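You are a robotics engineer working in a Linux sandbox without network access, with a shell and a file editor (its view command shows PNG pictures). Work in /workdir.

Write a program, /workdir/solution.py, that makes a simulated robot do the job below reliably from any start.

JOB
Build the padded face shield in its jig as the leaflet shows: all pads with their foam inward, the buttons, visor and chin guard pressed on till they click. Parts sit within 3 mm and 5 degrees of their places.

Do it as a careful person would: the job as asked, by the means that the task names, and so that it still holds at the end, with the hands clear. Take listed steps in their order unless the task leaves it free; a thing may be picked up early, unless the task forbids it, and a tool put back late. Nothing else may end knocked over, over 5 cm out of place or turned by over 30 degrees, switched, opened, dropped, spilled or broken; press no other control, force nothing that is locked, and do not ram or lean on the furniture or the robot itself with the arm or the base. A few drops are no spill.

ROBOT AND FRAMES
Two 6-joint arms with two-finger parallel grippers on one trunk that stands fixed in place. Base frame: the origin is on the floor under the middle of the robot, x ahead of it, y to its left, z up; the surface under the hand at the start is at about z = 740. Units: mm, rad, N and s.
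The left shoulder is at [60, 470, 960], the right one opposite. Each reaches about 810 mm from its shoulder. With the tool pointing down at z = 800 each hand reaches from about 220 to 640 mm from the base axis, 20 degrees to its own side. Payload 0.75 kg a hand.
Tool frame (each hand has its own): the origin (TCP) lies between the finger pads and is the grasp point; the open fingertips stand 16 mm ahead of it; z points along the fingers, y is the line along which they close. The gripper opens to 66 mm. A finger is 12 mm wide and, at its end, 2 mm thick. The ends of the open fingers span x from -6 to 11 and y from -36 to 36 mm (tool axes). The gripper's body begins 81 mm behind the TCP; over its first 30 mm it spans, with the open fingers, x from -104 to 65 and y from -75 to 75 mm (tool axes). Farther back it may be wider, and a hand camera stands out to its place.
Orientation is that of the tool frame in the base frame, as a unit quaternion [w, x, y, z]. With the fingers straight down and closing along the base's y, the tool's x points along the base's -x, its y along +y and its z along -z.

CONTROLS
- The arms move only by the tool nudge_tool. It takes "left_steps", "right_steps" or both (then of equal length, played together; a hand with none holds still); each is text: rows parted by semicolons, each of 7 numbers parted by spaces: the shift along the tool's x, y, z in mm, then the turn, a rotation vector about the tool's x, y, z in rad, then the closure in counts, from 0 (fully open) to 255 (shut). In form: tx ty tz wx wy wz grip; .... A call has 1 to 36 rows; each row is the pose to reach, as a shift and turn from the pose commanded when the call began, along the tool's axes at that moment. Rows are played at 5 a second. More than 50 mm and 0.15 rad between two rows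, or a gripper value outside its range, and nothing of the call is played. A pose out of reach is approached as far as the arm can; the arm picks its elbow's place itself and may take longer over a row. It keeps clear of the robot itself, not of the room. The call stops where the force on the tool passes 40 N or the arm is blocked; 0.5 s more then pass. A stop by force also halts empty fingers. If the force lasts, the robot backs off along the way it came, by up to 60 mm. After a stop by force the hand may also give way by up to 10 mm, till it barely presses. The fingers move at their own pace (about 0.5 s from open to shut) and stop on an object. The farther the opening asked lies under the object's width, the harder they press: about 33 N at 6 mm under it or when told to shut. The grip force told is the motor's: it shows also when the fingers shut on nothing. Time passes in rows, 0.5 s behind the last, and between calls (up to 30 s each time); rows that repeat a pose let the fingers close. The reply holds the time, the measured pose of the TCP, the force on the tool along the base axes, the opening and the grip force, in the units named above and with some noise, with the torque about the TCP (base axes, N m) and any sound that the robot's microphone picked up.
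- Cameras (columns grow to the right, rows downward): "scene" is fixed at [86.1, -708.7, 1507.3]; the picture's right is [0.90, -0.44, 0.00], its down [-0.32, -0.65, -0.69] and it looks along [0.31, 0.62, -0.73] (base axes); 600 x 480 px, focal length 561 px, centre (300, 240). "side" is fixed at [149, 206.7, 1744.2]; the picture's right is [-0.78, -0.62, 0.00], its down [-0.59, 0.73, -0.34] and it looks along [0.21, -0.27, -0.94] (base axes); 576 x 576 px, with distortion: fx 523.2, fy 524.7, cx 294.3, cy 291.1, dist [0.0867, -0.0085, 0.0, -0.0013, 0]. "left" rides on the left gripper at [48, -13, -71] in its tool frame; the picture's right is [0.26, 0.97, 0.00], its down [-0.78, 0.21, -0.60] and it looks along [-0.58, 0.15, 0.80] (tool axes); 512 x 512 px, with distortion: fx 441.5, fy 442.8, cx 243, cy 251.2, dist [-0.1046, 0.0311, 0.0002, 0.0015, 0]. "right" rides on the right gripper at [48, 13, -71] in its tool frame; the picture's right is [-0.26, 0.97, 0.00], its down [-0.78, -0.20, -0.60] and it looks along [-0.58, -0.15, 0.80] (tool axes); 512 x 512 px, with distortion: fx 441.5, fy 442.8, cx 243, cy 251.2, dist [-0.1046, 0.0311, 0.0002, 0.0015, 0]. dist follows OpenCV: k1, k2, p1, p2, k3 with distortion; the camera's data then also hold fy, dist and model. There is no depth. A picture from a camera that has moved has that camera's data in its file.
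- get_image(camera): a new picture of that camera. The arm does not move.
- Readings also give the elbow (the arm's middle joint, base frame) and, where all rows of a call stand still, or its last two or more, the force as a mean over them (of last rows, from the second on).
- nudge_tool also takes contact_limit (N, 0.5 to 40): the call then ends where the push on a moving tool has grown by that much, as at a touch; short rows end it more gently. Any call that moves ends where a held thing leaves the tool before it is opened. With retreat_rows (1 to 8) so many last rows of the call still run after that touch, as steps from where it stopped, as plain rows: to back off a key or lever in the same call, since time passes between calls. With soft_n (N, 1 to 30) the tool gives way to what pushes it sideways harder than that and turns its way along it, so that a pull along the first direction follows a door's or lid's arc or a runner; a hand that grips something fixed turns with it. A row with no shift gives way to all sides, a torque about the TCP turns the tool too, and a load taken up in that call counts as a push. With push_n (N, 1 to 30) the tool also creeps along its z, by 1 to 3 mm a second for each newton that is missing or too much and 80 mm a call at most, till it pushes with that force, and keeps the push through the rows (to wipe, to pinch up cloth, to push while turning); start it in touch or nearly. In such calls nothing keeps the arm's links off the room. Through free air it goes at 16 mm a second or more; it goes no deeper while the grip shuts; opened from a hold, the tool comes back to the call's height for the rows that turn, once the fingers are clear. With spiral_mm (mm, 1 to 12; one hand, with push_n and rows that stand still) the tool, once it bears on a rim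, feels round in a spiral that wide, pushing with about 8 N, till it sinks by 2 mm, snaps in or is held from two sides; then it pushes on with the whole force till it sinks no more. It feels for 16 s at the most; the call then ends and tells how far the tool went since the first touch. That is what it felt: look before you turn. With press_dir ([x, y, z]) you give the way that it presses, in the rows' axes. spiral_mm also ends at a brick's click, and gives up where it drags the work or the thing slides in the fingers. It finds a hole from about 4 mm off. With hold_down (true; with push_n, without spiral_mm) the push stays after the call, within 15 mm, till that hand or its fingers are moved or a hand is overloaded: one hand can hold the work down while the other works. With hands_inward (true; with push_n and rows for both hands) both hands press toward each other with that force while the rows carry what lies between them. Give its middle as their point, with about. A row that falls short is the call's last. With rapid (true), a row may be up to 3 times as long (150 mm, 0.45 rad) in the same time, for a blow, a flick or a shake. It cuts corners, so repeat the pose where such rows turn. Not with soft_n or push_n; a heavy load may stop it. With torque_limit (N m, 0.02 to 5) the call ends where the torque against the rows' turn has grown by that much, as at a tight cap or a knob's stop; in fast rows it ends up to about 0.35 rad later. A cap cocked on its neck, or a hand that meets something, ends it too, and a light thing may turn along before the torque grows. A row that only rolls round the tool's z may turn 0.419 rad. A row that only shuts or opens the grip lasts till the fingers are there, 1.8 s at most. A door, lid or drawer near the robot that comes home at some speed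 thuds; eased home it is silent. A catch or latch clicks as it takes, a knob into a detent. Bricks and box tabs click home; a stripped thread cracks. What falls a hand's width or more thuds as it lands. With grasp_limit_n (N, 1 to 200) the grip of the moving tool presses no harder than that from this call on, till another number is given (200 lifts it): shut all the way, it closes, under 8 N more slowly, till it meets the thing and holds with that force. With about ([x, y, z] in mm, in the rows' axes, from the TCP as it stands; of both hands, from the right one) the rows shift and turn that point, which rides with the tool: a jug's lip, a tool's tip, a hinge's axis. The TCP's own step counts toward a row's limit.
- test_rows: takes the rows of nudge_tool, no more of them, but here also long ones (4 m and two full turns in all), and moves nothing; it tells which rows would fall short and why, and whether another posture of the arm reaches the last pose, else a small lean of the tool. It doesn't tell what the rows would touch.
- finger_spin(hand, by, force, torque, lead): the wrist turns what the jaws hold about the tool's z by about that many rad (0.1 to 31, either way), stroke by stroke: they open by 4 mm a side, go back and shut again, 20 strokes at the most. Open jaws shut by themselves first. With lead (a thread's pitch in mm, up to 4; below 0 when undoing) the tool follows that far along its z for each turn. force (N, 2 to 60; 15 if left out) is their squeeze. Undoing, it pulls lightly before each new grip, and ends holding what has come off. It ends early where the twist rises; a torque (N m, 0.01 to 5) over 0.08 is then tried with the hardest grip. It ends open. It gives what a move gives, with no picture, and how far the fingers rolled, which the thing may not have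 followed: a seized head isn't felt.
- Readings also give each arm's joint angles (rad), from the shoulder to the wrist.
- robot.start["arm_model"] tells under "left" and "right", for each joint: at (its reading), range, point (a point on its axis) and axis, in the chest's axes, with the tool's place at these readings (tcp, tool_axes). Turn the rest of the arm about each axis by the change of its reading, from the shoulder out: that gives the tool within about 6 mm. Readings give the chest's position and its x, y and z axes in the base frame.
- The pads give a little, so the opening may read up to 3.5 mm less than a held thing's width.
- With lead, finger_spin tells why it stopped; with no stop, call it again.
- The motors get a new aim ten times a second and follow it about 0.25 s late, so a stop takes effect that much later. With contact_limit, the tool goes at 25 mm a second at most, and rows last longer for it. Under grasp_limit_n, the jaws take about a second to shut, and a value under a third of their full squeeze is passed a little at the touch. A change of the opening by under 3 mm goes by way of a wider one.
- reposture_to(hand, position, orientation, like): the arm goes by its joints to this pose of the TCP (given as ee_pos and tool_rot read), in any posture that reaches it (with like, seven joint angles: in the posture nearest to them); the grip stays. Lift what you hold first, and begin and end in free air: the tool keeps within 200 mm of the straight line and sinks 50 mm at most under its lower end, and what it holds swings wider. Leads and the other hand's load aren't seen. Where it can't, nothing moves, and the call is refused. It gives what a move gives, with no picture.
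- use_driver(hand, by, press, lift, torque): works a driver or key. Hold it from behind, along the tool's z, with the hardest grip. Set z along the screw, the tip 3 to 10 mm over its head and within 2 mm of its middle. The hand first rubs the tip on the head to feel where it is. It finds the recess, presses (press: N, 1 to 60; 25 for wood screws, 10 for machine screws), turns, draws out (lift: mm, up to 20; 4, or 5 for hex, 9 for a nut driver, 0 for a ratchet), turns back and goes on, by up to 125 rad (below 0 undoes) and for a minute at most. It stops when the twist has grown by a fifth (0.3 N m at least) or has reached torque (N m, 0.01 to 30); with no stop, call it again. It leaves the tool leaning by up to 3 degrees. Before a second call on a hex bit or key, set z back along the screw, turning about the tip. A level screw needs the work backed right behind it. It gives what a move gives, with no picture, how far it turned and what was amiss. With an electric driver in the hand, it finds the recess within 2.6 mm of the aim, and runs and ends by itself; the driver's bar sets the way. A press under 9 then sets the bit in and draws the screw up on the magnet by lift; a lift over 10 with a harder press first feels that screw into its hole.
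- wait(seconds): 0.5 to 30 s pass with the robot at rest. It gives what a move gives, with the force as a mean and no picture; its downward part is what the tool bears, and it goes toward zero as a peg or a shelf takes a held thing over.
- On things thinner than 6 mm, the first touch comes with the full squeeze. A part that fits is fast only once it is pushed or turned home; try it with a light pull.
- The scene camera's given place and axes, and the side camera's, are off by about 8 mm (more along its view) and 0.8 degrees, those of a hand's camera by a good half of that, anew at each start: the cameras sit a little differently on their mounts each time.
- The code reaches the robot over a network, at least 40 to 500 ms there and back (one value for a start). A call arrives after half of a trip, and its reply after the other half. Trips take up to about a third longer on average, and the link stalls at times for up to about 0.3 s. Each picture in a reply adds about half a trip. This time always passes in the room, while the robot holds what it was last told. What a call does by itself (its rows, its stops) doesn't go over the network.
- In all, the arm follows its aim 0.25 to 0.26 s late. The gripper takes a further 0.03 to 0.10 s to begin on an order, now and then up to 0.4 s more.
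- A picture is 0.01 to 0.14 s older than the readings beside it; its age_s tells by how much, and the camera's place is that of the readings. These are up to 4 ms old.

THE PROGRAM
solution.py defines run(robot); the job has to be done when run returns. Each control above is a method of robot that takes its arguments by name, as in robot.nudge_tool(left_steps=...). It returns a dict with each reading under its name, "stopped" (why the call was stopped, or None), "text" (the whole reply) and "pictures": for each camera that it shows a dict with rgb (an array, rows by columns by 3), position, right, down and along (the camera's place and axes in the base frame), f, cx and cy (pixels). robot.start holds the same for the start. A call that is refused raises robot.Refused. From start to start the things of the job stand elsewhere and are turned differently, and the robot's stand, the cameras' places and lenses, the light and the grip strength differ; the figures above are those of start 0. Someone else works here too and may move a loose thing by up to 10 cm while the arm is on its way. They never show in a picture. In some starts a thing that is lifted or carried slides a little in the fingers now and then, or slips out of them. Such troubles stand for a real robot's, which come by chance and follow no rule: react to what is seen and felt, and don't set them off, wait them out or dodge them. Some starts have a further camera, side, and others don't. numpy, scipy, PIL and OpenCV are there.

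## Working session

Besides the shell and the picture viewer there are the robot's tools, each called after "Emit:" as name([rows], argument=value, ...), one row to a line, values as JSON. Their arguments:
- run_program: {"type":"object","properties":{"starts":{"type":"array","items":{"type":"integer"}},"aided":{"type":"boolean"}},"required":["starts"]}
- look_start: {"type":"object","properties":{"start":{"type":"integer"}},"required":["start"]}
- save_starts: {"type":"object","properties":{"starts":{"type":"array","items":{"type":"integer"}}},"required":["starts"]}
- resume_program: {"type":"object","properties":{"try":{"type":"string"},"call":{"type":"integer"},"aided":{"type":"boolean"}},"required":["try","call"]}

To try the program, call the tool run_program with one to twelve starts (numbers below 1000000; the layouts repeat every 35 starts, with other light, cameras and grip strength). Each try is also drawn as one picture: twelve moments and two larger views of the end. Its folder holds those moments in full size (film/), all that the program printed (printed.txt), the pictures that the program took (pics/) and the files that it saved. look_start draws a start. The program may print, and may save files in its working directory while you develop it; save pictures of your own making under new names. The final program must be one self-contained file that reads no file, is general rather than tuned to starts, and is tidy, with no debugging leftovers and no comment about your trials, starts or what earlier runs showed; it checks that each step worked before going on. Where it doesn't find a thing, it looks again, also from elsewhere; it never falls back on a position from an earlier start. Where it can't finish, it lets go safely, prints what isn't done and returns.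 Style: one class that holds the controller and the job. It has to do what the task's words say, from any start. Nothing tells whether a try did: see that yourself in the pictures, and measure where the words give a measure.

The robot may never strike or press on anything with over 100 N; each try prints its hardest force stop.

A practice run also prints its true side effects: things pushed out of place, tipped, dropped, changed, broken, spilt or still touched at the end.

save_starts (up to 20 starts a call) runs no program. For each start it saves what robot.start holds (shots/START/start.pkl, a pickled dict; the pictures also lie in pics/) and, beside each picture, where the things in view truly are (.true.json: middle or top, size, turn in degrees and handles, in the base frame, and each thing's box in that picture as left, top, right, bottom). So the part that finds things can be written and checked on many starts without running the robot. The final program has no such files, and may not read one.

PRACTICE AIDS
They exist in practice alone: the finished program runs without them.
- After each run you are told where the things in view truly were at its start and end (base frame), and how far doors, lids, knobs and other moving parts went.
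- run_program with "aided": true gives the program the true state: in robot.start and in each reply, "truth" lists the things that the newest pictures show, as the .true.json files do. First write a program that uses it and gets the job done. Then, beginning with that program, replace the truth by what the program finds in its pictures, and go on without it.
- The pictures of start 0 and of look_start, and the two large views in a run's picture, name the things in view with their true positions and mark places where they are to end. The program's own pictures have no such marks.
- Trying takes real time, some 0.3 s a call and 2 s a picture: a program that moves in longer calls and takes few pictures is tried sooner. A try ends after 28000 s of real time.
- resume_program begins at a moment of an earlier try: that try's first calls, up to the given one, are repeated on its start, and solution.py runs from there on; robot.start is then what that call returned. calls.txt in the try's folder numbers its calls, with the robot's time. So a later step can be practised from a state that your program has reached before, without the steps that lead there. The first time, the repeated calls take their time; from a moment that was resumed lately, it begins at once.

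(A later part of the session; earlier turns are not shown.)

View /workdir/v/a.png

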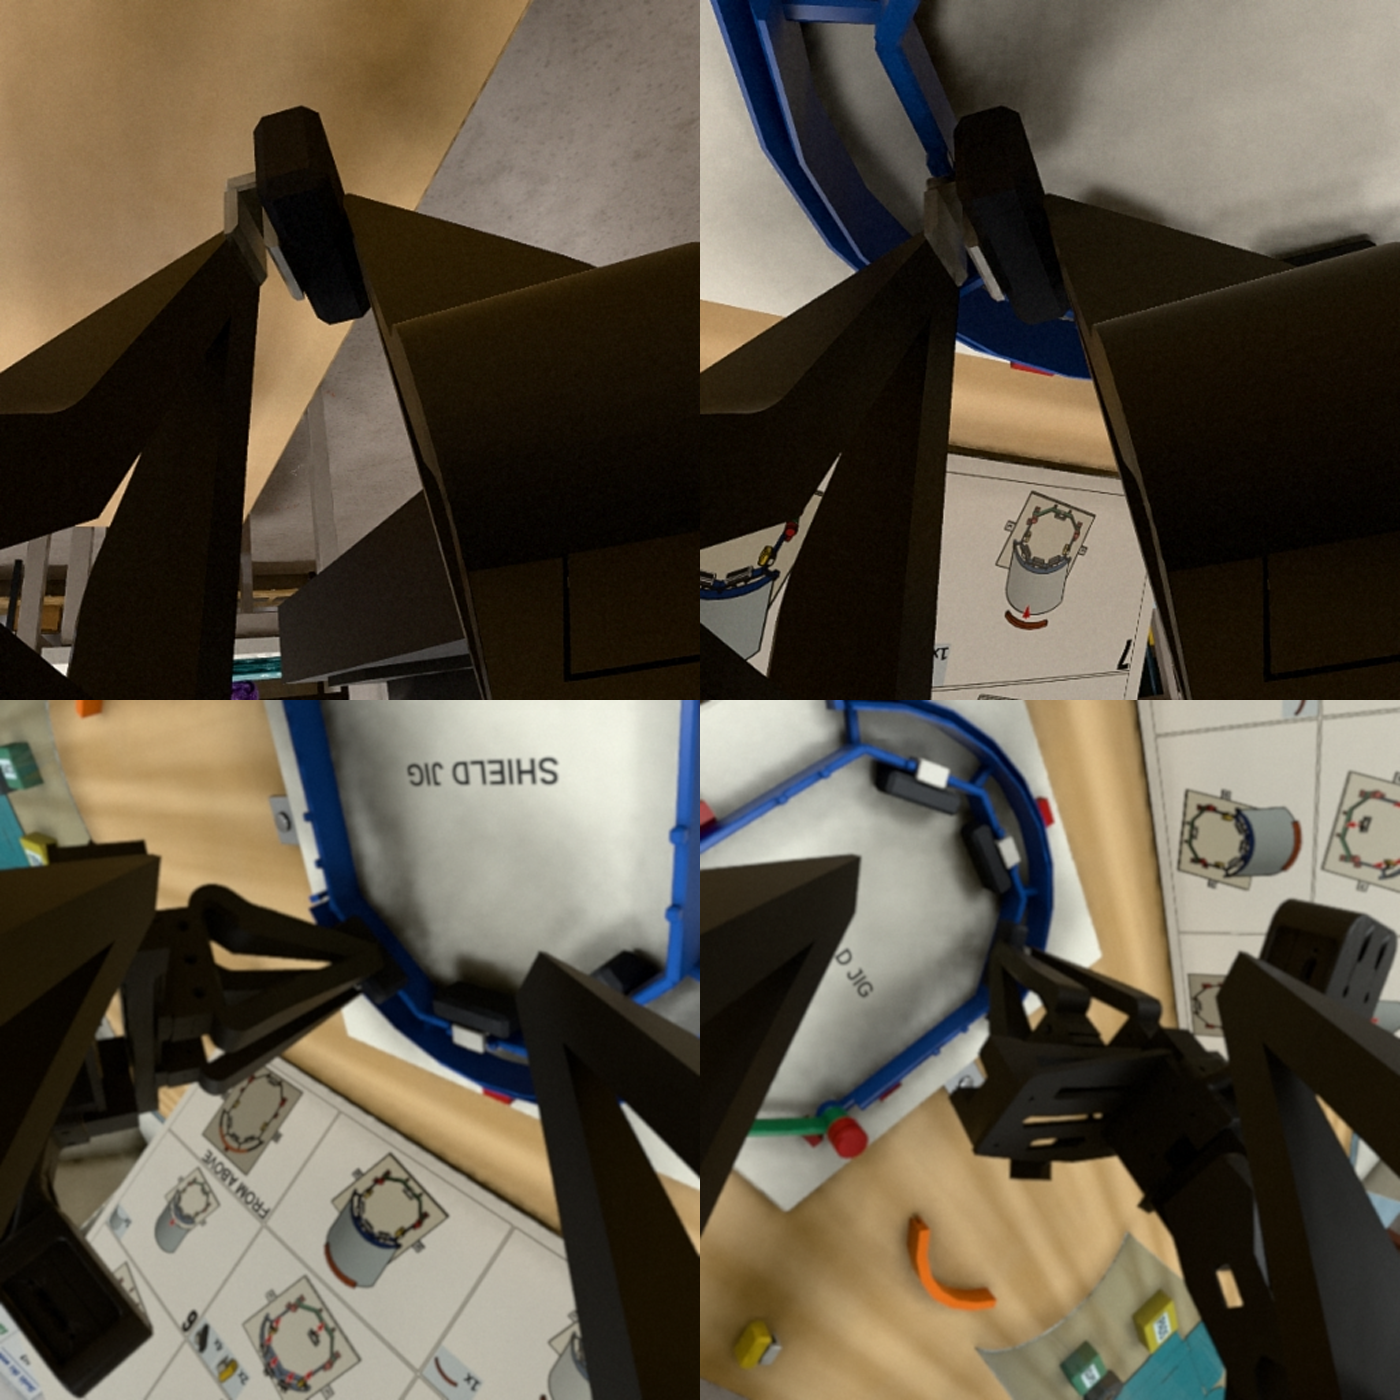

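```bash
cd /workdir; cat src/f_find.py src/h_survey.py
```

```text
# ---------------------------------------------------------------- finding things in pictures

# The tones in which each paint may show, less the tone of the table's wood.
TONE_RANGES = {"wood": ((-0.25, -0.3, -0.2), (0.15, 0.2, 0.15)),
               "board": ((-0.3, 0.14, -0.01), (-0.07, 0.5, 0.3)),
               "blue": ((-3, 0.5, -1), (0.3, 2, 0)),
               "green": ((-3, -1.5, -0.5), (-0.22, 0.14, 0.02)),
               "red": ((0.3, -0.6, -0.7), (2, 0.45, -0.03)),
               "yellow": ((-0.2, -2.5, -0.25), (0.15, -0.28, 0.15)),
               "orange": ((0.15, -2.5, -0.4), (0.62, 0.15, 0)),
               "black": ((-0.35, 0, -0.7), (0.1, 0.5, -0.17)),
               "white": ((-0.3, 0.1, -0.05), (-0.06, 0.5, 0.3)),
               "glass": ((-0.28, -0.05, -0.16), (-0.07, 0.35, -0.01))}
PITCH, SIDE = 0.0045, 300         # a chart is a picture drawn anew on a square grid of rays
SEARCH = np.diag(np.square((3, 3, 3, 0.04, 0.04, 0.06)))    # how far a match in it may be off
ZONE = (170, -660), (830, 540)    # the corners of the part of the table that is searched


def chart_rays(low=(0, 0), high=(SIDE, SIDE)):
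    return rays((grid(*map(np.arange, low, high)) - SIDE / 2) * PITCH)


def chart_cells(points):
    """Where points of the camera's frame fall in its chart."""
    return np.round(points[..., :2] / np.maximum(points[..., 2:], 30) / PITCH + SIDE / 2).astype(int)


def widened(mask, cells):
    return cv2.dilate(mask.astype("u1"), np.ones((2 * cells + 1,) * 2, "u1")) > 0


def draw(bodies, low=(0, 0), high=(SIDE, SIDE)):
    """The paint that should show in each cell of a part of the chart."""
    ways = chart_rays(low, high)
    return cast(bodies, ways.reshape(-1, 3))[1].reshape(ways.shape[:2])


def read_chart(view, bodies):
    """Where each paint may show, which cells the robot hides, and what the known bodies explain."""
    xy, inside = project(view, 100 * chart_rays())
    inside[[0, -1]] = inside[:, [0, -1]] = False
    seen = sample(view.tones, pixels(view, xy))
    expected = draw(bodies)
    woody = inside & (expected == WOOD) & (abs(seen - TONES[WOOD]) < (0.17, 0.28, 0.25)).all(-1)
    if woody.mean() > 0.05:
        view.wood = np.median(seen[woody], 0)
    seen = seen - view.wood
    clear = inside & ~widened(expected == FINGER, 3)
    shows = {PAINTS.index(paint): clear & ((seen > low) & (seen < high)).all(-1)
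             for paint, (low, high) in TONE_RANGES.items()}
    shows[WOOD] &= ~(shows[BOARD] | shows[BLACK] | shows[GLASS] & ~widened(expected == GLASS, 4))
    explained = shows[WOOD] | clear & widened((expected != WOOD) & (expected != GLASS), 4)
    specks = cv2.medianBlur(explained.astype("u1"), 5) == 0
    return Record(shows=shows, clear=clear, expected=expected, explained=explained,
                  free=widened(~widened(specks, 7), 6))


def on_level(eye, cells, height):
    """Where the rays through cells of the chart meet a level."""
    ways = rays((np.array(cells) - SIDE / 2) * PITCH) @ eye[:3, :3].T
    return eye[:3, 3] + ways * (height - eye[2, 3]) / np.minimum(ways[..., 2:], -0.1)


def match(evidence, body, eye, place):
    """Shifts a resting body to where it agrees best with the evidence for its paints."""
    seen = inverse(eye) @ place
    corners = chart_cells(carry(seen, body.hull.corners))
    low, high = corners.min(0), corners.max(0) + 1
    paints, reach = draw([(body, seen)], low, high), (high - low).max() // 2
    size, middle = (high - low + 2 * reach)[::-1], (low + high - 1)[::-1] / 2
    scores = sum(cv2.matchTemplate(cv2.getRectSubPix(evidence[paint], size.tolist(), middle.tolist()),
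                                   (paints == paint).astype("f4"), cv2.TM_CCORR)
                 / np.sqrt((paints == paint).sum() + 1) for paint in set(body.paints))
    moved = np.array(np.unravel_index(scores.argmax(), scores.shape)) - reach
    ends = on_level(eye, middle[::-1] + np.outer((0, 1), moved), carry(place, body.middles)[:, 2].mean())
    return scores.max(), pose(ends[1] - ends[0]) @ place


def best_match(evidence, body, eye, spot, rest):
    """The pose of a body that rests so near this spot and agrees best with the evidence, scored."""
    centre = inverse(rest) @ pose(carry(rest, body.middles).mean(0) * (1, 1, 0))
    places = flat(*spot, np.arange(18) * np.pi / 9) @ inverse(centre)
    for kept, angle in ((4, 0.12), (2, 0.04), (1, 0)):
        best = sorted((match(evidence, body, eye, place) for place in places), key=lambda m: -m[0])
        places = [place @ centre @ turn(2, change) @ inverse(centre)
                  for _, place in best[:kept] for change in (-angle, 0, angle)]
    return best[0]


def blobs(chart, mask, kind, eye):
    """The patches of a mask that lie free of clutter and are about a thing's size.

    With each comes the spot under it, on the table or on the jig's plate.
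    """
    _, labels, stats, middles = cv2.connectedComponentsWithStats(cv2.medianBlur(mask.astype("u1"), 3))
    middles = on_level(eye, middles[:, ::-1], TABLE + kind.solid.middles[:, 2].mean())
    sizes = stats[:, cv2.CC_STAT_AREA] * (norm(middles - eye[:3, 3]) * PITCH) ** 2 / kind.area
    inside = ((middles[:, :2] > ZONE[0]) & (middles[:, :2] < ZONE[1])).all(1)
    for label in np.flatnonzero((inside & (sizes > 0.25) & (sizes < 4))[1:]) + 1:
        blob = labels == label
        ring = widened(blob, 7) & ~widened(blob, 3) & chart.clear
        if chart.explained[ring].sum() > 0.5 * ring.sum():
            yield blob, (*middles[label, :2], TABLE + PLATE * (np.mean(chart.expected[blob] != WOOD) > 0.6))


def sightings(view, chart, kind, eye, others, rests):
    """Poses at which the picture shows things of a kind where none was expected.

    With each comes whether enough of the thing is seen to be sure of it.
    """
    body, paint = kind.solid, PAINTS.index(kind.paint)
    evidence = {p: ((chart.clear & ~widened(chart.expected == p, 3)) * (2 * chart.shows[p] - 1)
                    ).astype("f4") for p in set(body.paints)}
    taken = np.zeros((SIDE, SIDE), bool)
    for blob, spot in blobs(chart, evidence[paint] > 0, kind, eye):
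        if taken[blob].any():
            continue
        place = max((best_match(evidence, body, eye, spot, rest) for rest in rests),
                    key=lambda m: m[0])[1]
        found = fit(view, body, inverse(eye) @ place, SEARCH, others)
        if found and found.good:
            place = place @ twist(found.twist)
            shown = draw([(body, inverse(eye) @ place)])
            own, whole = shown == paint, widened(shown != WOOD, 2)
            if (evidence[paint][own] > 0).sum() > 0.55 * chart.clear[own].sum() and whole[blob].mean() > 0.7:
                taken |= whole
                yield place, found.share > 0.75 and chart.clear[own].mean() > kind.in_view


# ---------------------------------------------------------------- the map of what else stands there

MAP = grid(np.arange(190, 950, 15), np.arange(-700, 560, 15), TABLE + np.arange(0, 281, 20))
ROOF = grid(np.arange(210, 900, 25), np.arange(-690, 520, 25), [TABLE + 165]).reshape(-1, 3)


def clutter_points(tops):
    """Points on whatever may stand on the table, from the levels above which it was seen to be free.

    Things are taken to rise from their near edge no more steeply than the leaflet, which leans back.
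    """
    tops = ndimage.grey_closing(ndimage.grey_opening(tops, 2), 3)
    rows = np.arange(len(tops))[:, None]
    behind = rows - np.maximum.accumulate(np.where(tops == TABLE, rows, -1))
    tops = np.minimum(tops, TABLE + np.where(behind > rows, 0, 10 + 26 * behind))
    lowest = ndimage.grey_erosion(tops, 3)
    levels = MAP[..., 2]
    return MAP[(levels > TABLE) & (levels <= tops[..., None]) & (levels > lowest[..., None] - 20)]



    # ------------------------------------------------------------ finding things

    def has_gone(self, arm, thing):
        """Whether the picture shows the ground where a thing which could not be tracked should be."""
        paint, chart = PAINTS.index(thing.kind.paint), read_chart(arm.view, self.bodies(arm))
        own = draw([(thing.solid, inverse(self.eye(arm)) @ self.where(thing))]) == paint
        sight = own & chart.clear & (chart.expected == paint)
        bare = (chart.shows[WOOD] | chart.shows[BOARD]) & ~chart.shows[paint]
        if sight.sum() <= 0.3 * own.sum() or bare[sight].mean() < 0.25:
            return False
        return not self.refind(arm, thing, planar(3, 0.05)) and bare[sight].mean() > 0.45

    def add(self, arm, name, place, unseen):
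        """Takes in a thing that was sighted, in the stead of an unseen one that it must be."""
        reach = 45 if len(self.named(name)) < self.kinds[name].count else np.inf
        gaps = [(norm((self.where(thing) - place)[:3, 3]), index)
                for index, thing in enumerate(unseen) if thing.name == name]
        if gaps and min(gaps)[0] < reach:
            self.forget(unseen.pop(min(gaps)[1]))
        if len(self.named(name)) < self.kinds[name].count:
            if name in self.fallen:
                thing = self.new_thing(name, place, 4 * ASTRAY)
            else:
                thing = self.new_thing(name, flat(*place[:2, 3], TABLE, heading(place)), planar(100, 0.5))
            if not self.track(arm, thing, search=SEARCH):
                self.forget(thing)

    def scan(self, arm):
        """Takes a picture, forgets what has gone, finds what is new, and maps the free table."""
        things = sorted(self.things, key=lambda thing: -thing.kind.area)
        unseen = []
        for thing, seen in zip(things, self.look(arm, *things)):
            if not (seen or thing.fitted or thing.holder or thing.name == "jig"):
                if seen is False and self.has_gone(arm, thing):
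                    self.forget(thing)
                else:
                    unseen.append(thing)
        for name, kind in self.kinds.items():
            if len(self.named(name)) < kind.count or name in (thing.name for thing in unseen):
                bodies, rests = self.bodies(arm), kind.rests[:None if name in self.fallen else 1]
                for place, sure in sightings(arm.view, read_chart(arm.view, bodies), kind,
                                             self.eye(arm), bodies, rests):
                    if sure:
                        self.add(arm, name, place, unseen)
                    else:
                        self.leads[name] = carry(place, kind.solid.middles).mean(0)[:2]
            if not self.named("jig"):
                return
        cells = np.clip(chart_cells(carry(inverse(self.eye(arm)), MAP)), 0, SIDE - 1)
        free = read_chart(arm.view, self.bodies(arm)).free[cells[..., 0], cells[..., 1]]
        self.tops = np.minimum(self.tops, np.where(free, MAP[..., 2], np.inf).min(2))
        self.clutter = clutter_points(self.tops)

    def overlook(self, arm, target, distance):
        """Scans the table round a point, from a place where the camera has not been lately."""
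        self.park(self.other(arm))
        joints, costs = self.viewpoints(arm, (*target, TABLE), distance * np.array([1, 1.15, 1.35]),
                                        (0.1, 0.35, 0.6))
        eyes = self.eye(arm, joints)
        costs = (costs + 6 * (np.pi - tilt(eyes)) ** 2 + 0.2 * norm(joints - arm.joints)
                 + 0.01 * norm(eyes[:, :3, 3] - (*target, TABLE)))
        for eye in arm.stations[-8:]:
            costs += 3 * np.exp(-(norm(eyes[:, :3, 3] - eye) / 120) ** 2)
        arm.opening = OPEN
        if any(self.travel(arm, self.tool(arm, joints[i])) for i in np.argsort(costs)[:4]):
            arm.stations.append(self.eye(arm)[:3, 3])
            self.reset_aim(arm)
            self.scan(arm)
            if not arm.mounted:
                self.find_mount(arm)

    def nearer_arm(self, target):
        return self.arms[int(target[1] < 0)]

    def missing(self):
        return [name for name, kind in self.kinds.items() if len(self.named(name)) < kind.count]

    def search(self, names):
        """Follows its leads, and looks the table over, till all things of these names are found."""
        near = next((self.leads[name] for name in names if name in self.leads), RASTER.mean(0))
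        spots = list(RASTER[np.argsort(norm(RASTER - near))])
        for view in itertools.count():
            wanted = [name for name in self.missing() if name in names]
            if not (wanted and spots):
                return
            leads = [name for name in wanted if name in self.leads]
            target = self.leads.pop(leads[0]) if leads and view % 4 < 3 else spots.pop(0)
            self.overlook(self.nearer_arm(target), target, 360)

    def search_seat(self, seat):
        """Looks whether a part that was lost over its seat has landed in it."""
        thing, seen = self.new_thing(seat.name, seat.place, ASTRAY), 0
        thing.base = seat.on
        for arm in 2 * self.arms:
            if self.watch(arm, thing, seat.on):
                self.look(arm, seat.on)
                seen += bool(self.track(arm, thing, tries=24, share=0.75))
        if seen < 3:
            self.forget(thing)

    def survey(self):
        """Finds the jig, learns on it how both arms are off, and finds the parts."""
        for arm in self.arms:
            if not arm.stations:
                self.find_mount(arm)
                self.reset_aim(arm)
        self.search(["jig"])
        require(self.named("jig"), "the jig is not found")
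        middle = self.middle(self.named("jig")[0])
        for arm, spots in zip(self.arms, (QUARTERS[4:], QUARTERS[:4])):
            for target, distance in [(middle, 380), (middle, 280)] + [(spot, 380) for spot in spots]:
                self.overlook(arm, target, distance)
        self.search(self.kinds)
        self.surveyed = True
```

```bash
cd /workdir; cat src/e_vision.py
```

```text
# ---------------------------------------------------------------- fitting models to pictures

def tones(rgb):
    """Two colour ratios and the brightness, as logarithms: light and shade change them little."""
    red, green, blue = np.moveaxis(np.log(rgb + 12), -1, 0)
    return np.stack([red - green, blue - green, 0.3 * green], -1)


def tone_steps():
    """The step in tone where one paint shows against another; none where such edges mislead."""
    steps = TONES[:, None] - TONES
    steps[:, FINGER] = steps[WHITE, [BLACK, WOOD]] = steps[BLACK, WHITE] = steps[GLASS] = 0
    steps[GLASS, [WOOD, BOARD]] = (-0.11, 0.08, -0.08)
    return steps


TONES = tones(np.array(list(COLOURS.values()), float))
TONE_STEPS = tone_steps()
BLOOM = 0.3                       # pixels by which a whole outline may look too wide or too narrow
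SURPRISE = 40                     # the squared number of deviations by which a fit may be off


def read_view(picture, wood=TONES[WOOD]):
    """Wood: the tone in which this camera has last seen the table."""
    rgb = picture["rgb"].astype("f4")
    return Record(rgb=rgb, wood=wood, tones=tones(cv2.GaussianBlur(rgb, (0, 0), 1.2)),
                  size=np.array(rgb.shape[1::-1]), centre=np.array([picture["cx"], picture["cy"]]),
                  focal=np.array([picture["f"], picture.get("fy", picture["f"])]),
                  lens=np.array(picture.get("dist", [0] * 5), float))


def pixels(view, xy):
    """Where rays (x, y, 1) of the camera fall in its picture."""
    x, y = xy[..., 0], xy[..., 1]
    k1, k2, p1, p2, k3 = view.lens
    square = np.minimum(x * x + y * y, 1.5)
    gain = 1 + square * (k1 + square * (k2 + square * k3))
    return view.centre + view.focal * np.stack(
        [x * gain + 2 * p1 * x * y + p2 * (square + 2 * x * x),
         y * gain + 2 * p2 * x * y + p1 * (square + 2 * y * y)], -1)


def project(view, points, border=4):
    """The rays to points of the camera's frame, and which of them lie in the picture."""
    xy = points[..., :2] / np.maximum(points[..., 2:], 1)
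    spots = pixels(view, xy)
    return xy, (points[..., 2] > 15) & ((spots > border) & (spots < view.size - 1 - border)).all(-1)


def rays(xy):
    return np.concatenate([xy, np.ones(xy.shape[:-1] + (1,))], -1)


def sample(image, spots):
    return cv2.remap(image, spots.astype("f4"), None, cv2.INTER_LINEAR,
                     borderMode=cv2.BORDER_REPLICATE)


def outline(view, body, place, others):
    """Points where the body should show against another paint.

    With each come its outward normal in the picture, the step in tone that is expected there, and
    how many pixels it moves along the normal for each entry of a small twist of the body.
    """
    facing = np.einsum("nik,nk->ni", body.faces, body.points - inverse(place)[:3, 3])
    index = np.flatnonzero(facing[:, 0] * facing[:, 1] < 0)
    points = carry(place, body.points[index])
    xy, inside = project(view, points)
    index, points, xy = index[inside], points[inside], xy[inside]
    planes = np.cross(points, body.ways[index] @ place[:3, :3].T)
    planes *= np.sign(dot(planes, body.faces[index].sum(1) @ place[:3, :3].T))[:, None]
    normals, far, own = unit(planes[:, :2]), points[:, 2], body.edge_paints[index]
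    beside = np.vstack([xy + normals * step / view.focal[0] for step in (2, -1, 0.3)])
    depth, paint, owner = (a.reshape(3, -1) for a in cast([(body, place)] + others, rays(beside)))
    steps = TONE_STEPS[own, paint[0]]
    glass = own == GLASS
    grazing = (abs(depth[1] - far) * view.focal[0] / far > 3.5) & ~glass
    keep = (((depth[0] > far - 1.5) | (owner[0] == 0)) & (paint[1] == own) & (owner[1] == 0) & ~grazing
            & (paint[2] == paint[0]) & (depth[2] > far - 3) & (norm(steps) > 0.12))
    pull = np.c_[normals, -dot(normals, xy)] * (view.focal[0] / far[:, None]) @ place[:3, :3]
    slopes = np.c_[pull, np.cross(body.points[index], pull)]
    return Record(xy=xy[keep], normals=normals[keep], slopes=slopes[keep],
                  steps=steps[keep], faint=(glass & (paint[0] != WOOD))[keep])


def likeness(steps, expected):
    """How much of the expected step in tone there is in each step; little in a far greater one."""
    size = norm(expected)
    return np.minimum(dot(steps, expected) / size ** 2, 3.2 - norm(steps) / size)


def slide(view, line, reach):
    """The shift in the picture, up to the reach, at which the outline fits best."""
    some = slice(None, None, max(1, len(line.xy) // 200))
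    spots, normals = pixels(view, line.xy[some]), line.normals[some]
    span = 2.0 * np.arange(-(reach // 2), reach // 2 + 1)
    shifts = grid(span, span).reshape(-1, 2)
    inner, outer = (sample(view.tones, (spots + side * normals)[:, None] + shifts)
                    for side in (-2.5, 2.5))
    score = np.clip(likeness(inner - outer, line.steps[some, None]), -0.3, 0.8).mean(0)
    return shifts[np.argmax(score * (1 - 0.15 * (norm(shifts) / reach) ** 2))]


def find_edges(view, line, reach):
    """How many pixels outside each point of the outline the edge lies, and whether there is one."""
    span = np.arange(-reach - 3, reach + 3.01, 0.5)
    across = line.xy[:, None] + line.normals[:, None] * span[:, None] / view.focal[0]
    profiles = sample(view.rgb, pixels(view, across))
    level = tones(profiles)
    drops, span = likeness(level[:, 4:-8] - level[:, 8:-4], line.steps[:, None]), span[6:-6]
    best = np.argmax(np.minimum(drops, 1.2) * (1 - 0.4 * (span / (reach + 1)) ** 2), 1)
    rows = np.arange(len(best))
    window = profiles[rows[:, None], best[:, None] + np.arange(13)]
    inner, outer = window[:, :3].mean(1), window[:, -3:].mean(1)
    shading = (9 * np.eye(3) + 0.09 * inner[:, :, None] * inner[:, None]
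               + 0.003 * outer[:, :, None] * outer[:, None])
    weights = np.linalg.solve(shading, (outer - inner)[..., None])[..., 0]
    contrast = dot(weights, outer - inner) + 1e-9
    blend = dot(window[:, 2:-2] - inner[:, None], weights[:, None]) / contrast[:, None]
    offsets = span[best] + 0.5 * (0.5 - np.clip(blend, -0.1, 1.1)).sum(1)
    alike = np.minimum(drops[rows, best], likeness(tones(inner) - tones(outer), line.steps))
    return offsets, (alike > 0.2) & (contrast > 30)


def fit(view, body, expected, spread, others, found=np.zeros(6)):
    """Fits a body to the picture's edges, from its expected pose and that pose's covariance.

    Gives the twist found, what the edges tell about it, and the share of the outline that was seen;
    None where too little of the body is in view.
    """
    line = outline(view, body, expected @ twist(found), others)
    if len(line.xy) < 12:
        return None
    trust = np.linalg.inv(spread + np.diag(np.repeat((1e-4, 1e-8), 3)))
    doubt = np.sqrt(np.percentile(dot(line.slopes @ spread, line.slopes), 90))
    reaches = [r for r in (16, 10, 6) if r < 4 * doubt] + [4, 3, 2]
    if doubt > 2.5:
        moved = line.normals @ slide(view, line, min(3.5 * doubt, 80))
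        found = found + np.linalg.solve(9 * trust + line.slopes.T @ line.slopes, line.slopes.T @ moved)
    for reach in reaches:
        if found.any():
            line = outline(view, body, expected @ twist(found), others)
        if len(line.xy) < 12:
            return None
        offsets, seen = find_edges(view, line, reach)
        misfit = offsets
        for width in (reach / 2, reach / 3, max(reach / 5, 0.6)):
            weights = seen / (1 + (misfit / width) ** 2) / max(0.7, reach / 4) ** 2
            common = weights / (weights.sum() + BLOOM ** -2)
            weighted = weights[:, None] * (line.slopes - common @ line.slopes)
            told = weighted.T @ line.slopes
            change = np.linalg.solve(told + trust, weighted.T @ offsets - trust @ found)
            misfit = offsets - line.slopes @ change
            misfit -= common @ misfit
        found = untwist(twist(found) @ twist(change))
    close, surprise = seen & (abs(misfit) < 1.2), found @ trust @ found
    share = close.sum() / max(12, (close | ~line.faint).sum())
    return Record(twist=found, told=told, pull=(told + trust) @ found, share=share,
                  count=close.sum(), surprise=surprise, line=line,
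                  good=bool(share > 0.55 and close.sum() >= 12 and surprise < SURPRISE))


def best_fit(view, body, expected, spread, others, tries):
    """The best of several fits, each but the first begun at a pose drawn from the covariance."""
    starts = np.random.default_rng(0).multivariate_normal(np.zeros(6), spread, tries, method="eigh")
    starts[0] = 0
    fits = filter(None, (fit(view, body, expected, spread, others, start) for start in starts))
    return max(fits, key=lambda found: found.count * found.share ** 2, default=None)
```

```bash
cd /workdir; cat src/g_class.py
```

```text
# ---------------------------------------------------------------- the controller and the job

ON_TABLE = (0.15, 0.002)          # how far a resting part may be off in height and in tilt
MODEL_ERROR = np.diag(np.repeat((0.12, 0.0012), 3) ** 2)
JOLT = np.array([0.5, 0.1, 0.5, 0.005, 0.03, 0.005])  # how far a part may shift in the fingers
SLIDE = np.array([4, 0.5, 4, 0.03, 0.2, 0.03])        # and how far it may slide there
KNOCK = np.array([3, 3, 3, 0.03, 0.03, 0.04])         # how far a fitted part may be knocked
ASTRAY = np.repeat((3, 0.1), 3)                       # and how far one may land from its seat
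SUBSETS = np.array(list(itertools.product((False, True), repeat=6)))
SCATTER = np.array([0.12, 0.12, 0.3, 0.12, 0.12, 0.12])   # of a joint's landing, in its friction
RELEASES = np.array([6.0, 8.0, 10.0])                 # by which the fingers may open to let go
WIDER = np.array([0.0, 5.0, 10.0])                    # by which they may open more than a grip needs
BEARING = 20.0                    # an upward force that is more than the joints' friction
APPROACH = np.array([0, 35, 70])[:, None, None]     # heights at which a grip is checked
PLATE_GRID = grid(np.linspace(-120, 120, 13), np.linspace(-120, 120, 13), [0]).reshape(-1, 3)
QUARTERS = np.array([(330, -200), (330, -470), (620, -470), (620, -200), (330, 280), (620, 280)])
RASTER = grid((450, 300, 600), np.arange(-500, 401, 150)).reshape(-1, 2)
LOW_THINGS = TABLE + 12           # the level that a hand on its way takes for the ground
AWKWARD = 12                      # the cost of a carry above which a stopover is considered
HOPELESS = 100                    # the cost of what cannot be done
MOST_STOPOVERS = 4                # for one part
MOST_SETBACKS = 8                 # in one step
MOST_ATTEMPTS = 80                # in the whole job
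ASIDE = shift((0, 0, 0, 0, 1.2, 0, -1.2), (0, 0, 1.2, -1.2, 0, 0, 0), 0)   # tries at a gate
ARC_AXIS = shift(-RADIUS, 0, 0)   # of the visor and the chin guard, in their own frames
UPWARD = shift(0, 0, 1) - np.eye(4)


def require(condition, trouble):
    """Ends a step that has not worked."""
    if not condition:
        raise RuntimeError(trouble)


def raised(place, height):
    return place + np.multiply.outer(height, UPWARD)


def planar(distance, angle):
    """The spread of a resting part that may be off by this distance and angle."""
    return np.array([distance, distance, ON_TABLE[0], ON_TABLE[1], ON_TABLE[1], angle])


def sideways_doubt(keys, spread):
    """How far a part's keys may be off across its own z, as a standard deviation."""
    slopes = np.array([adjoint(pose(-np.array(key)))[:2] for key in keys])
    return np.sqrt(np.linalg.eigvalsh(slopes @ spread @ slopes.transpose(0, 2, 1)).max())


def read_tool(reply, hand):
    axes = Rotation.from_quat(np.roll(reply[f"{hand}_tool_rot"], -1)).as_matrix()
    return pose(reply[f"{hand}_ee_pos"], axes)


def read_eye(picture):
    u, _, v = np.linalg.svd(np.transpose([picture[axis] for axis in ("right", "down", "along")]))
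    return pose(picture["position"], u @ v)


class ShieldBuilder:
    """Finds the parts, and fits them one after the other as the leaflet shows."""

    def __init__(self, robot):
        self.robot, self.kinds = robot, part_kinds()
        self.state, self.spread = np.zeros(0), np.zeros((0, 0))
        self.things, self.seats, self.surveyed, self.finished = [], leaflet_steps(), False, False
        self.leads, self.fallen = {}, set()   # by name: where to look for a thing; what has fallen
        self.snaps, self.setbacks, self.chance = 0, 0, np.random.default_rng(0)
        self.tops, self.clutter = MAP[..., -1, 2], np.zeros((0, 3))
        self.arms = [self.new_arm("left", -1), self.new_arm("right", 1)]

    # ------------------------------------------------------------ what is known

    def new_slot(self, spread):
        """Makes room in the filter for entries with these standard deviations."""
        slot = slice(len(self.state), len(self.state) + len(spread))
        self.state = np.pad(self.state, (0, len(spread)))
        self.spread = np.pad(self.spread, (0, len(spread)))
        self.spread[slot, slot] = np.diag(np.square(spread))
        return slot

    def new_arm(self, name, side):
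        start = self.robot.start
        tool = read_tool(start, name)
        joints = backward(side, tool)
        return Record(name=name, side=side, slot=self.new_slot(ARM_SPREAD), joints=joints,
                      camera=inverse(tool) @ read_eye(start["pictures"][name]),
                      view=read_view(start["pictures"][name]), aim=joints - droop(joints),
                      aim_known=False, opening=OPEN, gap=start[f"{name}_finger_gap"], load=None,
                      least_gap=0, push=0, mounted=False, stations=[])

    def new_thing(self, name, place, spread):
        thing = Record(slot=self.new_slot(spread), name=name, kind=self.kinds[name], place=place,
                       solid=self.kinds[name].solid, holder=None, base=None, fitted=False,
                       stopovers=0)
        self.things.append(thing)
        return thing

    def riders(self, base):
        """All that sits on a thing, the topmost first."""
        return [rider for thing in self.things if base and thing.base is base
                for rider in (*self.riders(thing), thing)]

    def forget(self, thing):
        for rider in self.riders(thing):
            self.forget(rider)
        for seat in self.seats:
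            seat.part = None if seat.part is thing else seat.part
        self.leads[thing.name] = self.middle(thing)
        self.anchor(thing, thing.place)
        self.things.remove(thing)

    def lose(self, thing):
        """Forgets a part that may have come to rest in any way."""
        self.fallen.add(thing.name)
        self.forget(thing)

    def named(self, name):
        return [thing for thing in self.things if thing.name == name]

    def links(self, arm, joints=None, state=None):
        """The true poses of the forearm and of the tool at these joint readings."""
        joints = arm.joints if joints is None else joints
        errors = (self.state if state is None else state)[..., arm.slot]
        forearm, tool = forward(arm.side, joints + joint_errors(errors, joints))
        base = pose(shoulder(arm.side)) @ twist(errors[..., BASE]) @ pose(-shoulder(arm.side))
        return base @ forearm, base @ tool @ twist(errors[..., FLANGE] + errors[..., DRIFT])

    def tool(self, arm, joints=None, state=None):
        return self.links(arm, joints, state)[1]

    def eye(self, arm, joints=None, state=None):
        errors = (self.state if state is None else state)[..., arm.slot]
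        return self.tool(arm, joints, state) @ arm.camera @ twist(errors[..., MOUNT])

    def postures(self, arm, tools):
        """The joint readings that put the tool truly at these poses, and their strain."""
        errors = self.state[arm.slot]
        base = pose(shoulder(arm.side)) @ twist(errors[BASE]) @ pose(-shoulder(arm.side))
        bare = inverse(base) @ tools @ inverse(twist(errors[FLANGE] + errors[DRIFT]))
        true = backward(arm.side, bare)
        joints = true - joint_errors(errors, true - joint_errors(errors, true))
        return joints, strain(arm.side, bare, joints)

    def where(self, thing, state=None):
        own = thing.place @ twist((self.state if state is None else state)[..., thing.slot])
        if thing.holder:
            return self.tool(thing.holder, state=state) @ own
        return self.where(thing.base, state) @ own if thing.base else own

    def middle(self, thing):
        """The point of the table under a thing's middle."""
        return carry(self.where(thing), thing.solid.middles).mean(0)[:2]

    def anchor(self, thing, place, holder=None, base=None):
        """Forgets what was known of a thing's pose, and puts it in a hand, on a base or by itself."""
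        thing.place, thing.holder, thing.base = place, holder, base
        self.state[thing.slot] = self.spread[thing.slot] = self.spread[:, thing.slot] = 0
        for arm in self.arms:
            if arm is holder or arm.load is thing:
                arm.load = thing if arm is holder else None

    def loosen(self, thing, spread, about=np.eye(4)):
        """Allows for a move of the thing, along and about the axes of a pose in its own frame."""
        moves = adjoint(about) * spread
        self.spread[thing.slot, thing.slot] += moves @ moves.T

    def linearised(self, function):
        """A pose that is a function of the filter's state, and its twist for each entry of that."""
        nudge, size = 1e-5, len(self.state)
        poses = function(self.state + nudge * np.eye(size + 1, size, -1))
        return poses[0], untwist(inverse(poses[0]) @ poses[1:]).T / nudge

    def note_tool(self, arm, tool):
        """Takes in a reading of the tool's pose. What was learnt of its drift fades as it moves."""
        joints = backward(arm.side, tool)
        kept = np.exp(-norm(joints - arm.joints) / 0.5)
        drift = np.arange(len(self.state))[arm.slot][DRIFT]
        self.state[drift] *= kept
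        self.spread[drift] *= kept
        self.spread[:, drift] *= kept
        self.spread[drift, drift] += (1 - kept ** 2) * DRIFT_SPREAD ** 2
        arm.joints = joints

    def note(self, reply):
        for arm in self.arms:
            self.note_tool(arm, read_tool(reply, arm.name))
            arm.gap = reply[f"{arm.name}_finger_gap"]
            arm.push = reply[f"{arm.name}_contact_force"][2]
            if f"({arm.name} hand): the held thing left" in reply["text"]:
                arm.least_gap = np.inf
        self.snaps += "snap" in reply["text"]
        return reply

    # ------------------------------------------------------------ looking

    def bodies(self, arm, without=None, joints=None):
        """All that this hand's camera may see, as solids with their poses in its frame."""
        other = self.other(arm)
        forearm, tool = self.links(other)
        bodies = [(fingers_solid(round(arm.gap * 2) / 2), self.tool(arm, joints)),
                  (fingers_solid(round(other.gap * 2) / 2), tool), (HAND_SOLID, tool),
                  (FOREARM_SOLID, forearm)]
        bodies += [(thing.solid, self.where(thing)) for thing in self.things if thing is not without]
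        to_eye = inverse(self.eye(arm, joints))
        return [(body, to_eye @ place) for body, place in bodies]

    def measure(self, arm, body, world_pose, others, tries=1, search=None, share=0.0):
        """Fits a body whose pose is a function of the filter's state, and learns from a good fit."""
        seen, slopes = self.linearised(lambda state: inverse(self.eye(arm, state=state))
                                       @ world_pose(state))
        shared = self.spread @ slopes.T
        search = slopes @ shared if search is None else search
        found = best_fit(arm.view, body, seen, search, others, tries)
        if found:
            found.good = found.good and found.share > share
        if found and found.good:
            soften = np.linalg.inv(np.eye(6) + found.told @ MODEL_ERROR)
            told, pull = soften @ found.told, soften @ found.pull
            gain = shared @ np.linalg.inv(np.eye(6) + told @ slopes @ shared)
            self.state += gain @ pull
            self.spread -= gain @ told @ shared.T
            self.spread = (self.spread + self.spread.T) / 2
        return found

    def track(self, arm, thing, **how):
        """Whether the hand's newest picture shows the thing; None if it cannot tell."""
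        others = self.bodies(arm, without=thing)
        found = self.measure(arm, thing.solid, lambda state: self.where(thing, state), others, **how)
        if found and thing.kind.landmark and thing.fitted and not how and found.surprise > SURPRISE:
            return self.refind(arm, thing, KNOCK)
        if found and thing.kind.arched and not (how or thing.fitted) and found.share < 0.88:
            if found.count > 35 and self.turn_along(arm, thing, others, found.count + 25):
                return self.track(arm, thing, tries=1)
        return found and found.good

    def turn_along(self, arm, thing, others, least):
        """Turns an arched part along its arc if at least so many points of its outline fit then.

        Most of them fit however it is turned; only its ends tell.
        """
        seen, slopes = self.linearised(lambda state: inverse(self.eye(arm, state=state))
                                       @ self.where(thing, state))
        along = adjoint(ARC_AXIS) @ (0, 0, 0, 0, 0, 0.03)
        spread = slopes @ self.spread @ slopes.T + np.outer(along, along)
        turns = ARC_AXIS @ turn(2, np.arange(-5, 6) * 0.07) @ inverse(ARC_AXIS)
        fits = [fit(arm.view, thing.solid, seen @ move, spread, others) for move in turns]
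        counts = [found.count if found and found.good and found.share > 0.85 else 0 for found in fits]
        if max(counts) >= least:
            error = twist(self.state[thing.slot])
            thing.place = thing.place @ error @ turns[np.argmax(counts)] @ inverse(error)
            self.loosen(thing, planar(1, 0.04), ARC_AXIS)
        return max(counts) >= least

    def snap(self, arm):
        picture = self.robot.get_image(camera=arm.name)["pictures"][arm.name]
        self.note_tool(arm, read_eye(picture) @ inverse(arm.camera))
        arm.view = read_view(picture, arm.view.wood)

    def look(self, arm, *wanted):
        """Takes a picture, and tracks these things and the landmarks in it. Tells which were seen."""
        self.snap(arm)
        seen = [self.track(arm, thing) for thing in wanted]
        for thing in self.things:
            if thing not in wanted and not thing.holder and (thing.kind.landmark or not thing.base):
                self.track(arm, thing)
        return seen

    def refind(self, arm, thing, spread, about=np.eye(4)):
        """Searches the picture for a thing that may have moved. What was known holds if that fails."""
        before = self.spread.copy()
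        self.loosen(thing, spread, about)
        found = self.track(arm, thing, tries=16, share=0.75)
        self.spread = self.spread if found else before
        return found

    def find_mount(self, arm):
        """Learns from the open fingers how the camera sits on the hand."""
        found = self.measure(arm, fingers_solid(OPEN), lambda state: self.tool(arm, state=state), [],
                             tries=24, share=0.85)
        arm.mounted = bool(found and found.good)

    def viewpoints(self, arm, target, distances, slants):
        """Clear postures in which the camera looks at a point, and how awkward each is."""
        way, slant, roll, far = grid(np.arange(12) * np.pi / 6, slants, np.arange(12) * np.pi / 6,
                                     distances).reshape(-1, 4).T
        tools = (pose(target) @ turn(2, way) @ turn(1, np.pi - slant) @ turn(2, roll)
                 @ shift(0, 0, -far) @ inverse(arm.camera @ turn(0, 0.1)))
        joints, costs = self.postures(arm, tools)
        joints, costs = joints[costs < 3], costs[costs < 3]
        clear = self.path_room(arm, joints, self.obstacles(arm)) > 24 if len(joints) else []
        return joints[clear], costs[clear]

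    def relation(self, thing, base):
        """A part's pose on a base, and its covariance."""
        relative, slopes = self.linearised(lambda state: inverse(self.where(base, state))
                                           @ self.where(thing, state))
        return relative, slopes @ self.spread @ slopes.T

    def watch(self, arm, thing, base):
        """Takes the camera to where it tells most about how a part lies over its base."""
        relative, spread = self.relation(thing, base)
        known = np.linalg.inv(spread + MODEL_ERROR)

        def doubt_after(joints):
            spread = 0
            for body, to_part in ((thing, np.eye(6)), (base, adjoint(inverse(relative)))):
                place = inverse(self.eye(arm, joints)) @ self.where(body)
                slopes = outline(arm.view, body.solid, place, self.bodies(arm, body, joints)).slopes
                told = slopes.T @ slopes * (len(slopes) > 20) + np.diag(np.repeat((1e-3, 9), 3))
                spread += to_part @ (np.linalg.inv(told) + MODEL_ERROR) @ to_part.T
            return sideways_doubt(thing.kind.keys, np.linalg.inv(known + np.linalg.inv(spread)))

        target = carry(self.where(thing), thing.kind.keys).mean(0)
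        distances = 0.25 * norm(thing.solid.hull.corners).max() + np.array([155, 195, 240, 295])
        joints, costs = self.viewpoints(arm, target, distances, (0.4, 0.75, 1.05, 1.3))
        costs[norm(self.eye(arm, joints)[:, :3, 3] - self.eye(arm)[:3, 3]) < 60] += 30
        some = self.chance.permutation(len(costs))[:36]
        best = sorted(some, key=lambda i: doubt_after(joints[i]) * (20 + costs[i]))[:4]
        return any(self.travel(arm, self.tool(arm, joints[i])) for i in best)

    # ------------------------------------------------------------ moving

    def play(self, arm, aims, pace=1.0):
        """Leads the arm's aim through these joint angles."""
        path = [arm.aim]
        for aim in np.clip(aims, -JOINT_LIMITS, JOINT_LIMITS):
            tools = forward(arm.side, np.linspace(path[-1], aim, 21))[1]
            steps = 20 * untwist(inverse(tools[:-1]) @ tools[1:])
            rows = max(norm(steps[:, :3]).max() / 44, norm(steps[:, 3:]).max() / 0.13) / pace
            path += list(np.linspace(path[-1], aim, int(rows) + 2)[1:])
        closure = round(np.interp(arm.opening, *CLOSURES))
        for first in range(0, len(path) - 1, 18):
            tools = forward(arm.side, np.array(path[first:first + 19]))[1]
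            rows = ";".join(" ".join(f"{value:.5f}" for value in row) + f" {closure}"
                            for row in untwist(inverse(tools[0]) @ tools[1:]))
            reply = self.note(self.robot.nudge_tool(**{f"{arm.name}_steps": rows}))
            arm.aim = path[first:first + 19][-1]
            if reply["stopped"] or "out of reach" in reply["text"]:
                arm.aim, arm.aim_known = arm.joints, False
                raise RuntimeError(f"the {arm.name} arm was stopped: {reply['stopped'] or 'out of reach'}")
        require(not self.has_dropped(arm), f"the {arm.name} hand has lost its part")

    def has_dropped(self, arm):
        return arm.load and arm.gap < arm.least_gap

    def reset_aim(self, arm):
        """Gives the arm an absolute pose: stops and many relative moves lose its aim. Needs free air."""
        tool = forward(arm.side, arm.aim)[1]
        with contextlib.suppress(self.robot.Refused):
            self.note(self.robot.reposture_to(
                hand=arm.name, position=tool[:3, 3].tolist(), like=np.insert(arm.aim, 2, 0).tolist(),
                orientation=np.roll(Rotation.from_matrix(tool[:3, :3]).as_quat(), 1).tolist()))
            arm.aim_known = True

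    def fingers(self, arm, opening):
        arm.opening = opening
        self.play(arm, [aim_for(arm.joints, 0)] * 3)

    def step(self, arm, change, push=0.0):
        """Turns the joints by this much, and pushes down with this force."""
        aim = aim_for(arm.joints, change) + give(arm.side, arm.joints, (0, 0, -push))
        self.play(arm, [aim], pace=0.4)

    def correction(self, arm, goal, keys):
        """The turns of the joints that bring the keys (points of the tool) nearest to the goal.

        A joint that is moved lands a little off, so only those are moved that are worth it.
        Gives the turns, and the size of the error that there is now.
        """
        joints = self.postures(arm, goal)[0]
        tools = self.tool(arm, np.vstack([joints + 1e-4 * np.eye(6), arm.joints]))
        errors = (carry(tools, keys) - carry(goal, keys)) * (1, 1, 0.25) / np.sqrt(len(keys))
        errors = np.c_[errors.reshape(7, -1), 20 * untwist(inverse(goal) @ tools)[:, 3:]]
        slopes, off = errors[:6].T / 1e-4, arm.joints - joints
        changes = -(np.linalg.pinv(slopes * SUBSETS[:, None], 1e-6) @ (slopes @ off)) * SUBSETS
        scatter = SUBSETS * (0.0005 + SCATTER * stiction(joints)) * norm(slopes.T)
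        costs = (norm((off + changes) @ slopes.T) ** 2 + norm(scatter) ** 2
                 + (10 * norm(changes + off * SUBSETS)) ** 2)
        return changes[np.argmin(costs)], norm(errors[6])

    def settle(self, arm, goal, keys, tolerance=0.45, rounds=8):
        """Brings the tool to the goal in free air. Gives the error that is left."""
        for done in range(rounds + 1):
            change, error = self.correction(arm, goal, keys)
            if error < tolerance or not change.any() or done == rounds or arm.push > BEARING:
                return error
            self.step(arm, change * (0.8 if error < 1.5 else 1))

    # ------------------------------------------------------------ keeping clear

    def other(self, arm):
        return self.arms[arm is self.arms[0]]

    def obstacles(self, arm, without=None, arms=True):
        """Points on everything that this arm must not touch."""
        forearm, tool = self.links(self.other(arm))
        spared = [without, arm.load, *self.riders(arm.load)]
        clouds = [carry(self.where(thing), thing.solid.cloud) for thing in self.things
                  if thing not in spared]
        if not self.named("visor"):
            clouds.append(ROOF)
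        if arms:
            clouds += [carry(tool, HAND_CLOUD), carry(forearm, FOREARM_CLOUD)]
        return np.vstack([self.clutter, *clouds])

    def room(self, arm, joints, opening, cloud):
        """For each posture, the free room round the fingers and round the rest of the arm."""
        forearm, tool = self.links(arm, joints)
        fingers = [distance_to(shape, tool, cloud) for shape in finger_shapes(round(opening))]
        bulk = [distance_to(FOREARM_SHAPE, forearm, cloud),
                room_to_body(arm.side, forward(arm.side, joints)[1])]
        for shape in HAND_SHAPES:
            bulk += [distance_to(shape, tool, cloud),
                     carry(tool, shape.corners)[..., 2].min(1) - TABLE - PLATE / 2]
        return np.min(fingers, 0), np.min(bulk, 0)

    def roomiest(self, arm, joints, openings):
        """The opening that leaves the fingers most room in this posture."""
        cloud = self.obstacles(arm, arms=False)
        return max(openings, key=lambda opening: (
            self.room(arm, joints[None], opening, cloud)[0][0] + 0.2 * opening))

    def path_room(self, arm, joints, cloud):
        """The free room round the arm and its load at each posture."""
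        tool = self.tool(arm, joints)
        rooms = [*self.room(arm, joints, arm.gap, cloud), carry(tool, [(3, 0, 16)])[:, 0, 2] - LOW_THINGS]
        if arm.load:
            places = tool @ inverse(self.tool(arm)) @ self.where(arm.load)
            hull = arm.load.solid.hull
            rooms += [distance_to(hull, places, cloud),
                      carry(places, hull.corners)[..., 2].min(1) - LOW_THINGS]
        return np.min(rooms, 0)

    def travel(self, arm, goal):
        """Takes the tool to a pose, rising on the way as far as is needed to stay clear."""
        cloud, here, end = self.obstacles(arm), self.tool(arm), self.postures(arm, goal)[0]
        wanted = min(20, *self.path_room(arm, np.array([arm.joints, end]), cloud) - 1)
        lowest, routes = min(here[2, 3], goal[2, 3]), []
        for level in lowest + np.array([0, 30, 60, 100, 150, 200, 260, 330]):
            tops = [raised(p, max(level - p[2, 3], 0)) for p in (here, goal)]
            stops = [arm.joints, *self.postures(arm, np.array(tops))[0], end]
            path = np.vstack([np.linspace(a, b, int(abs(b - a).max() / 0.04) + 2)
                              for a, b in itertools.pairwise(stops)])
            routes.append((self.path_room(arm, path, cloud).min(), stops))
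            if routes[-1][0] >= wanted:
                break
        room, stops = max(routes, key=lambda route: route[0])
        if room < min(wanted, 4):
            return False
        aims = [aim_for(a, b - a) for a, b in itertools.pairwise(stops) if abs(b - a).max() > 0.003]
        if aims:
            self.play(arm, aims, pace=0.7 if arm.load else 1.0)
        return True
```

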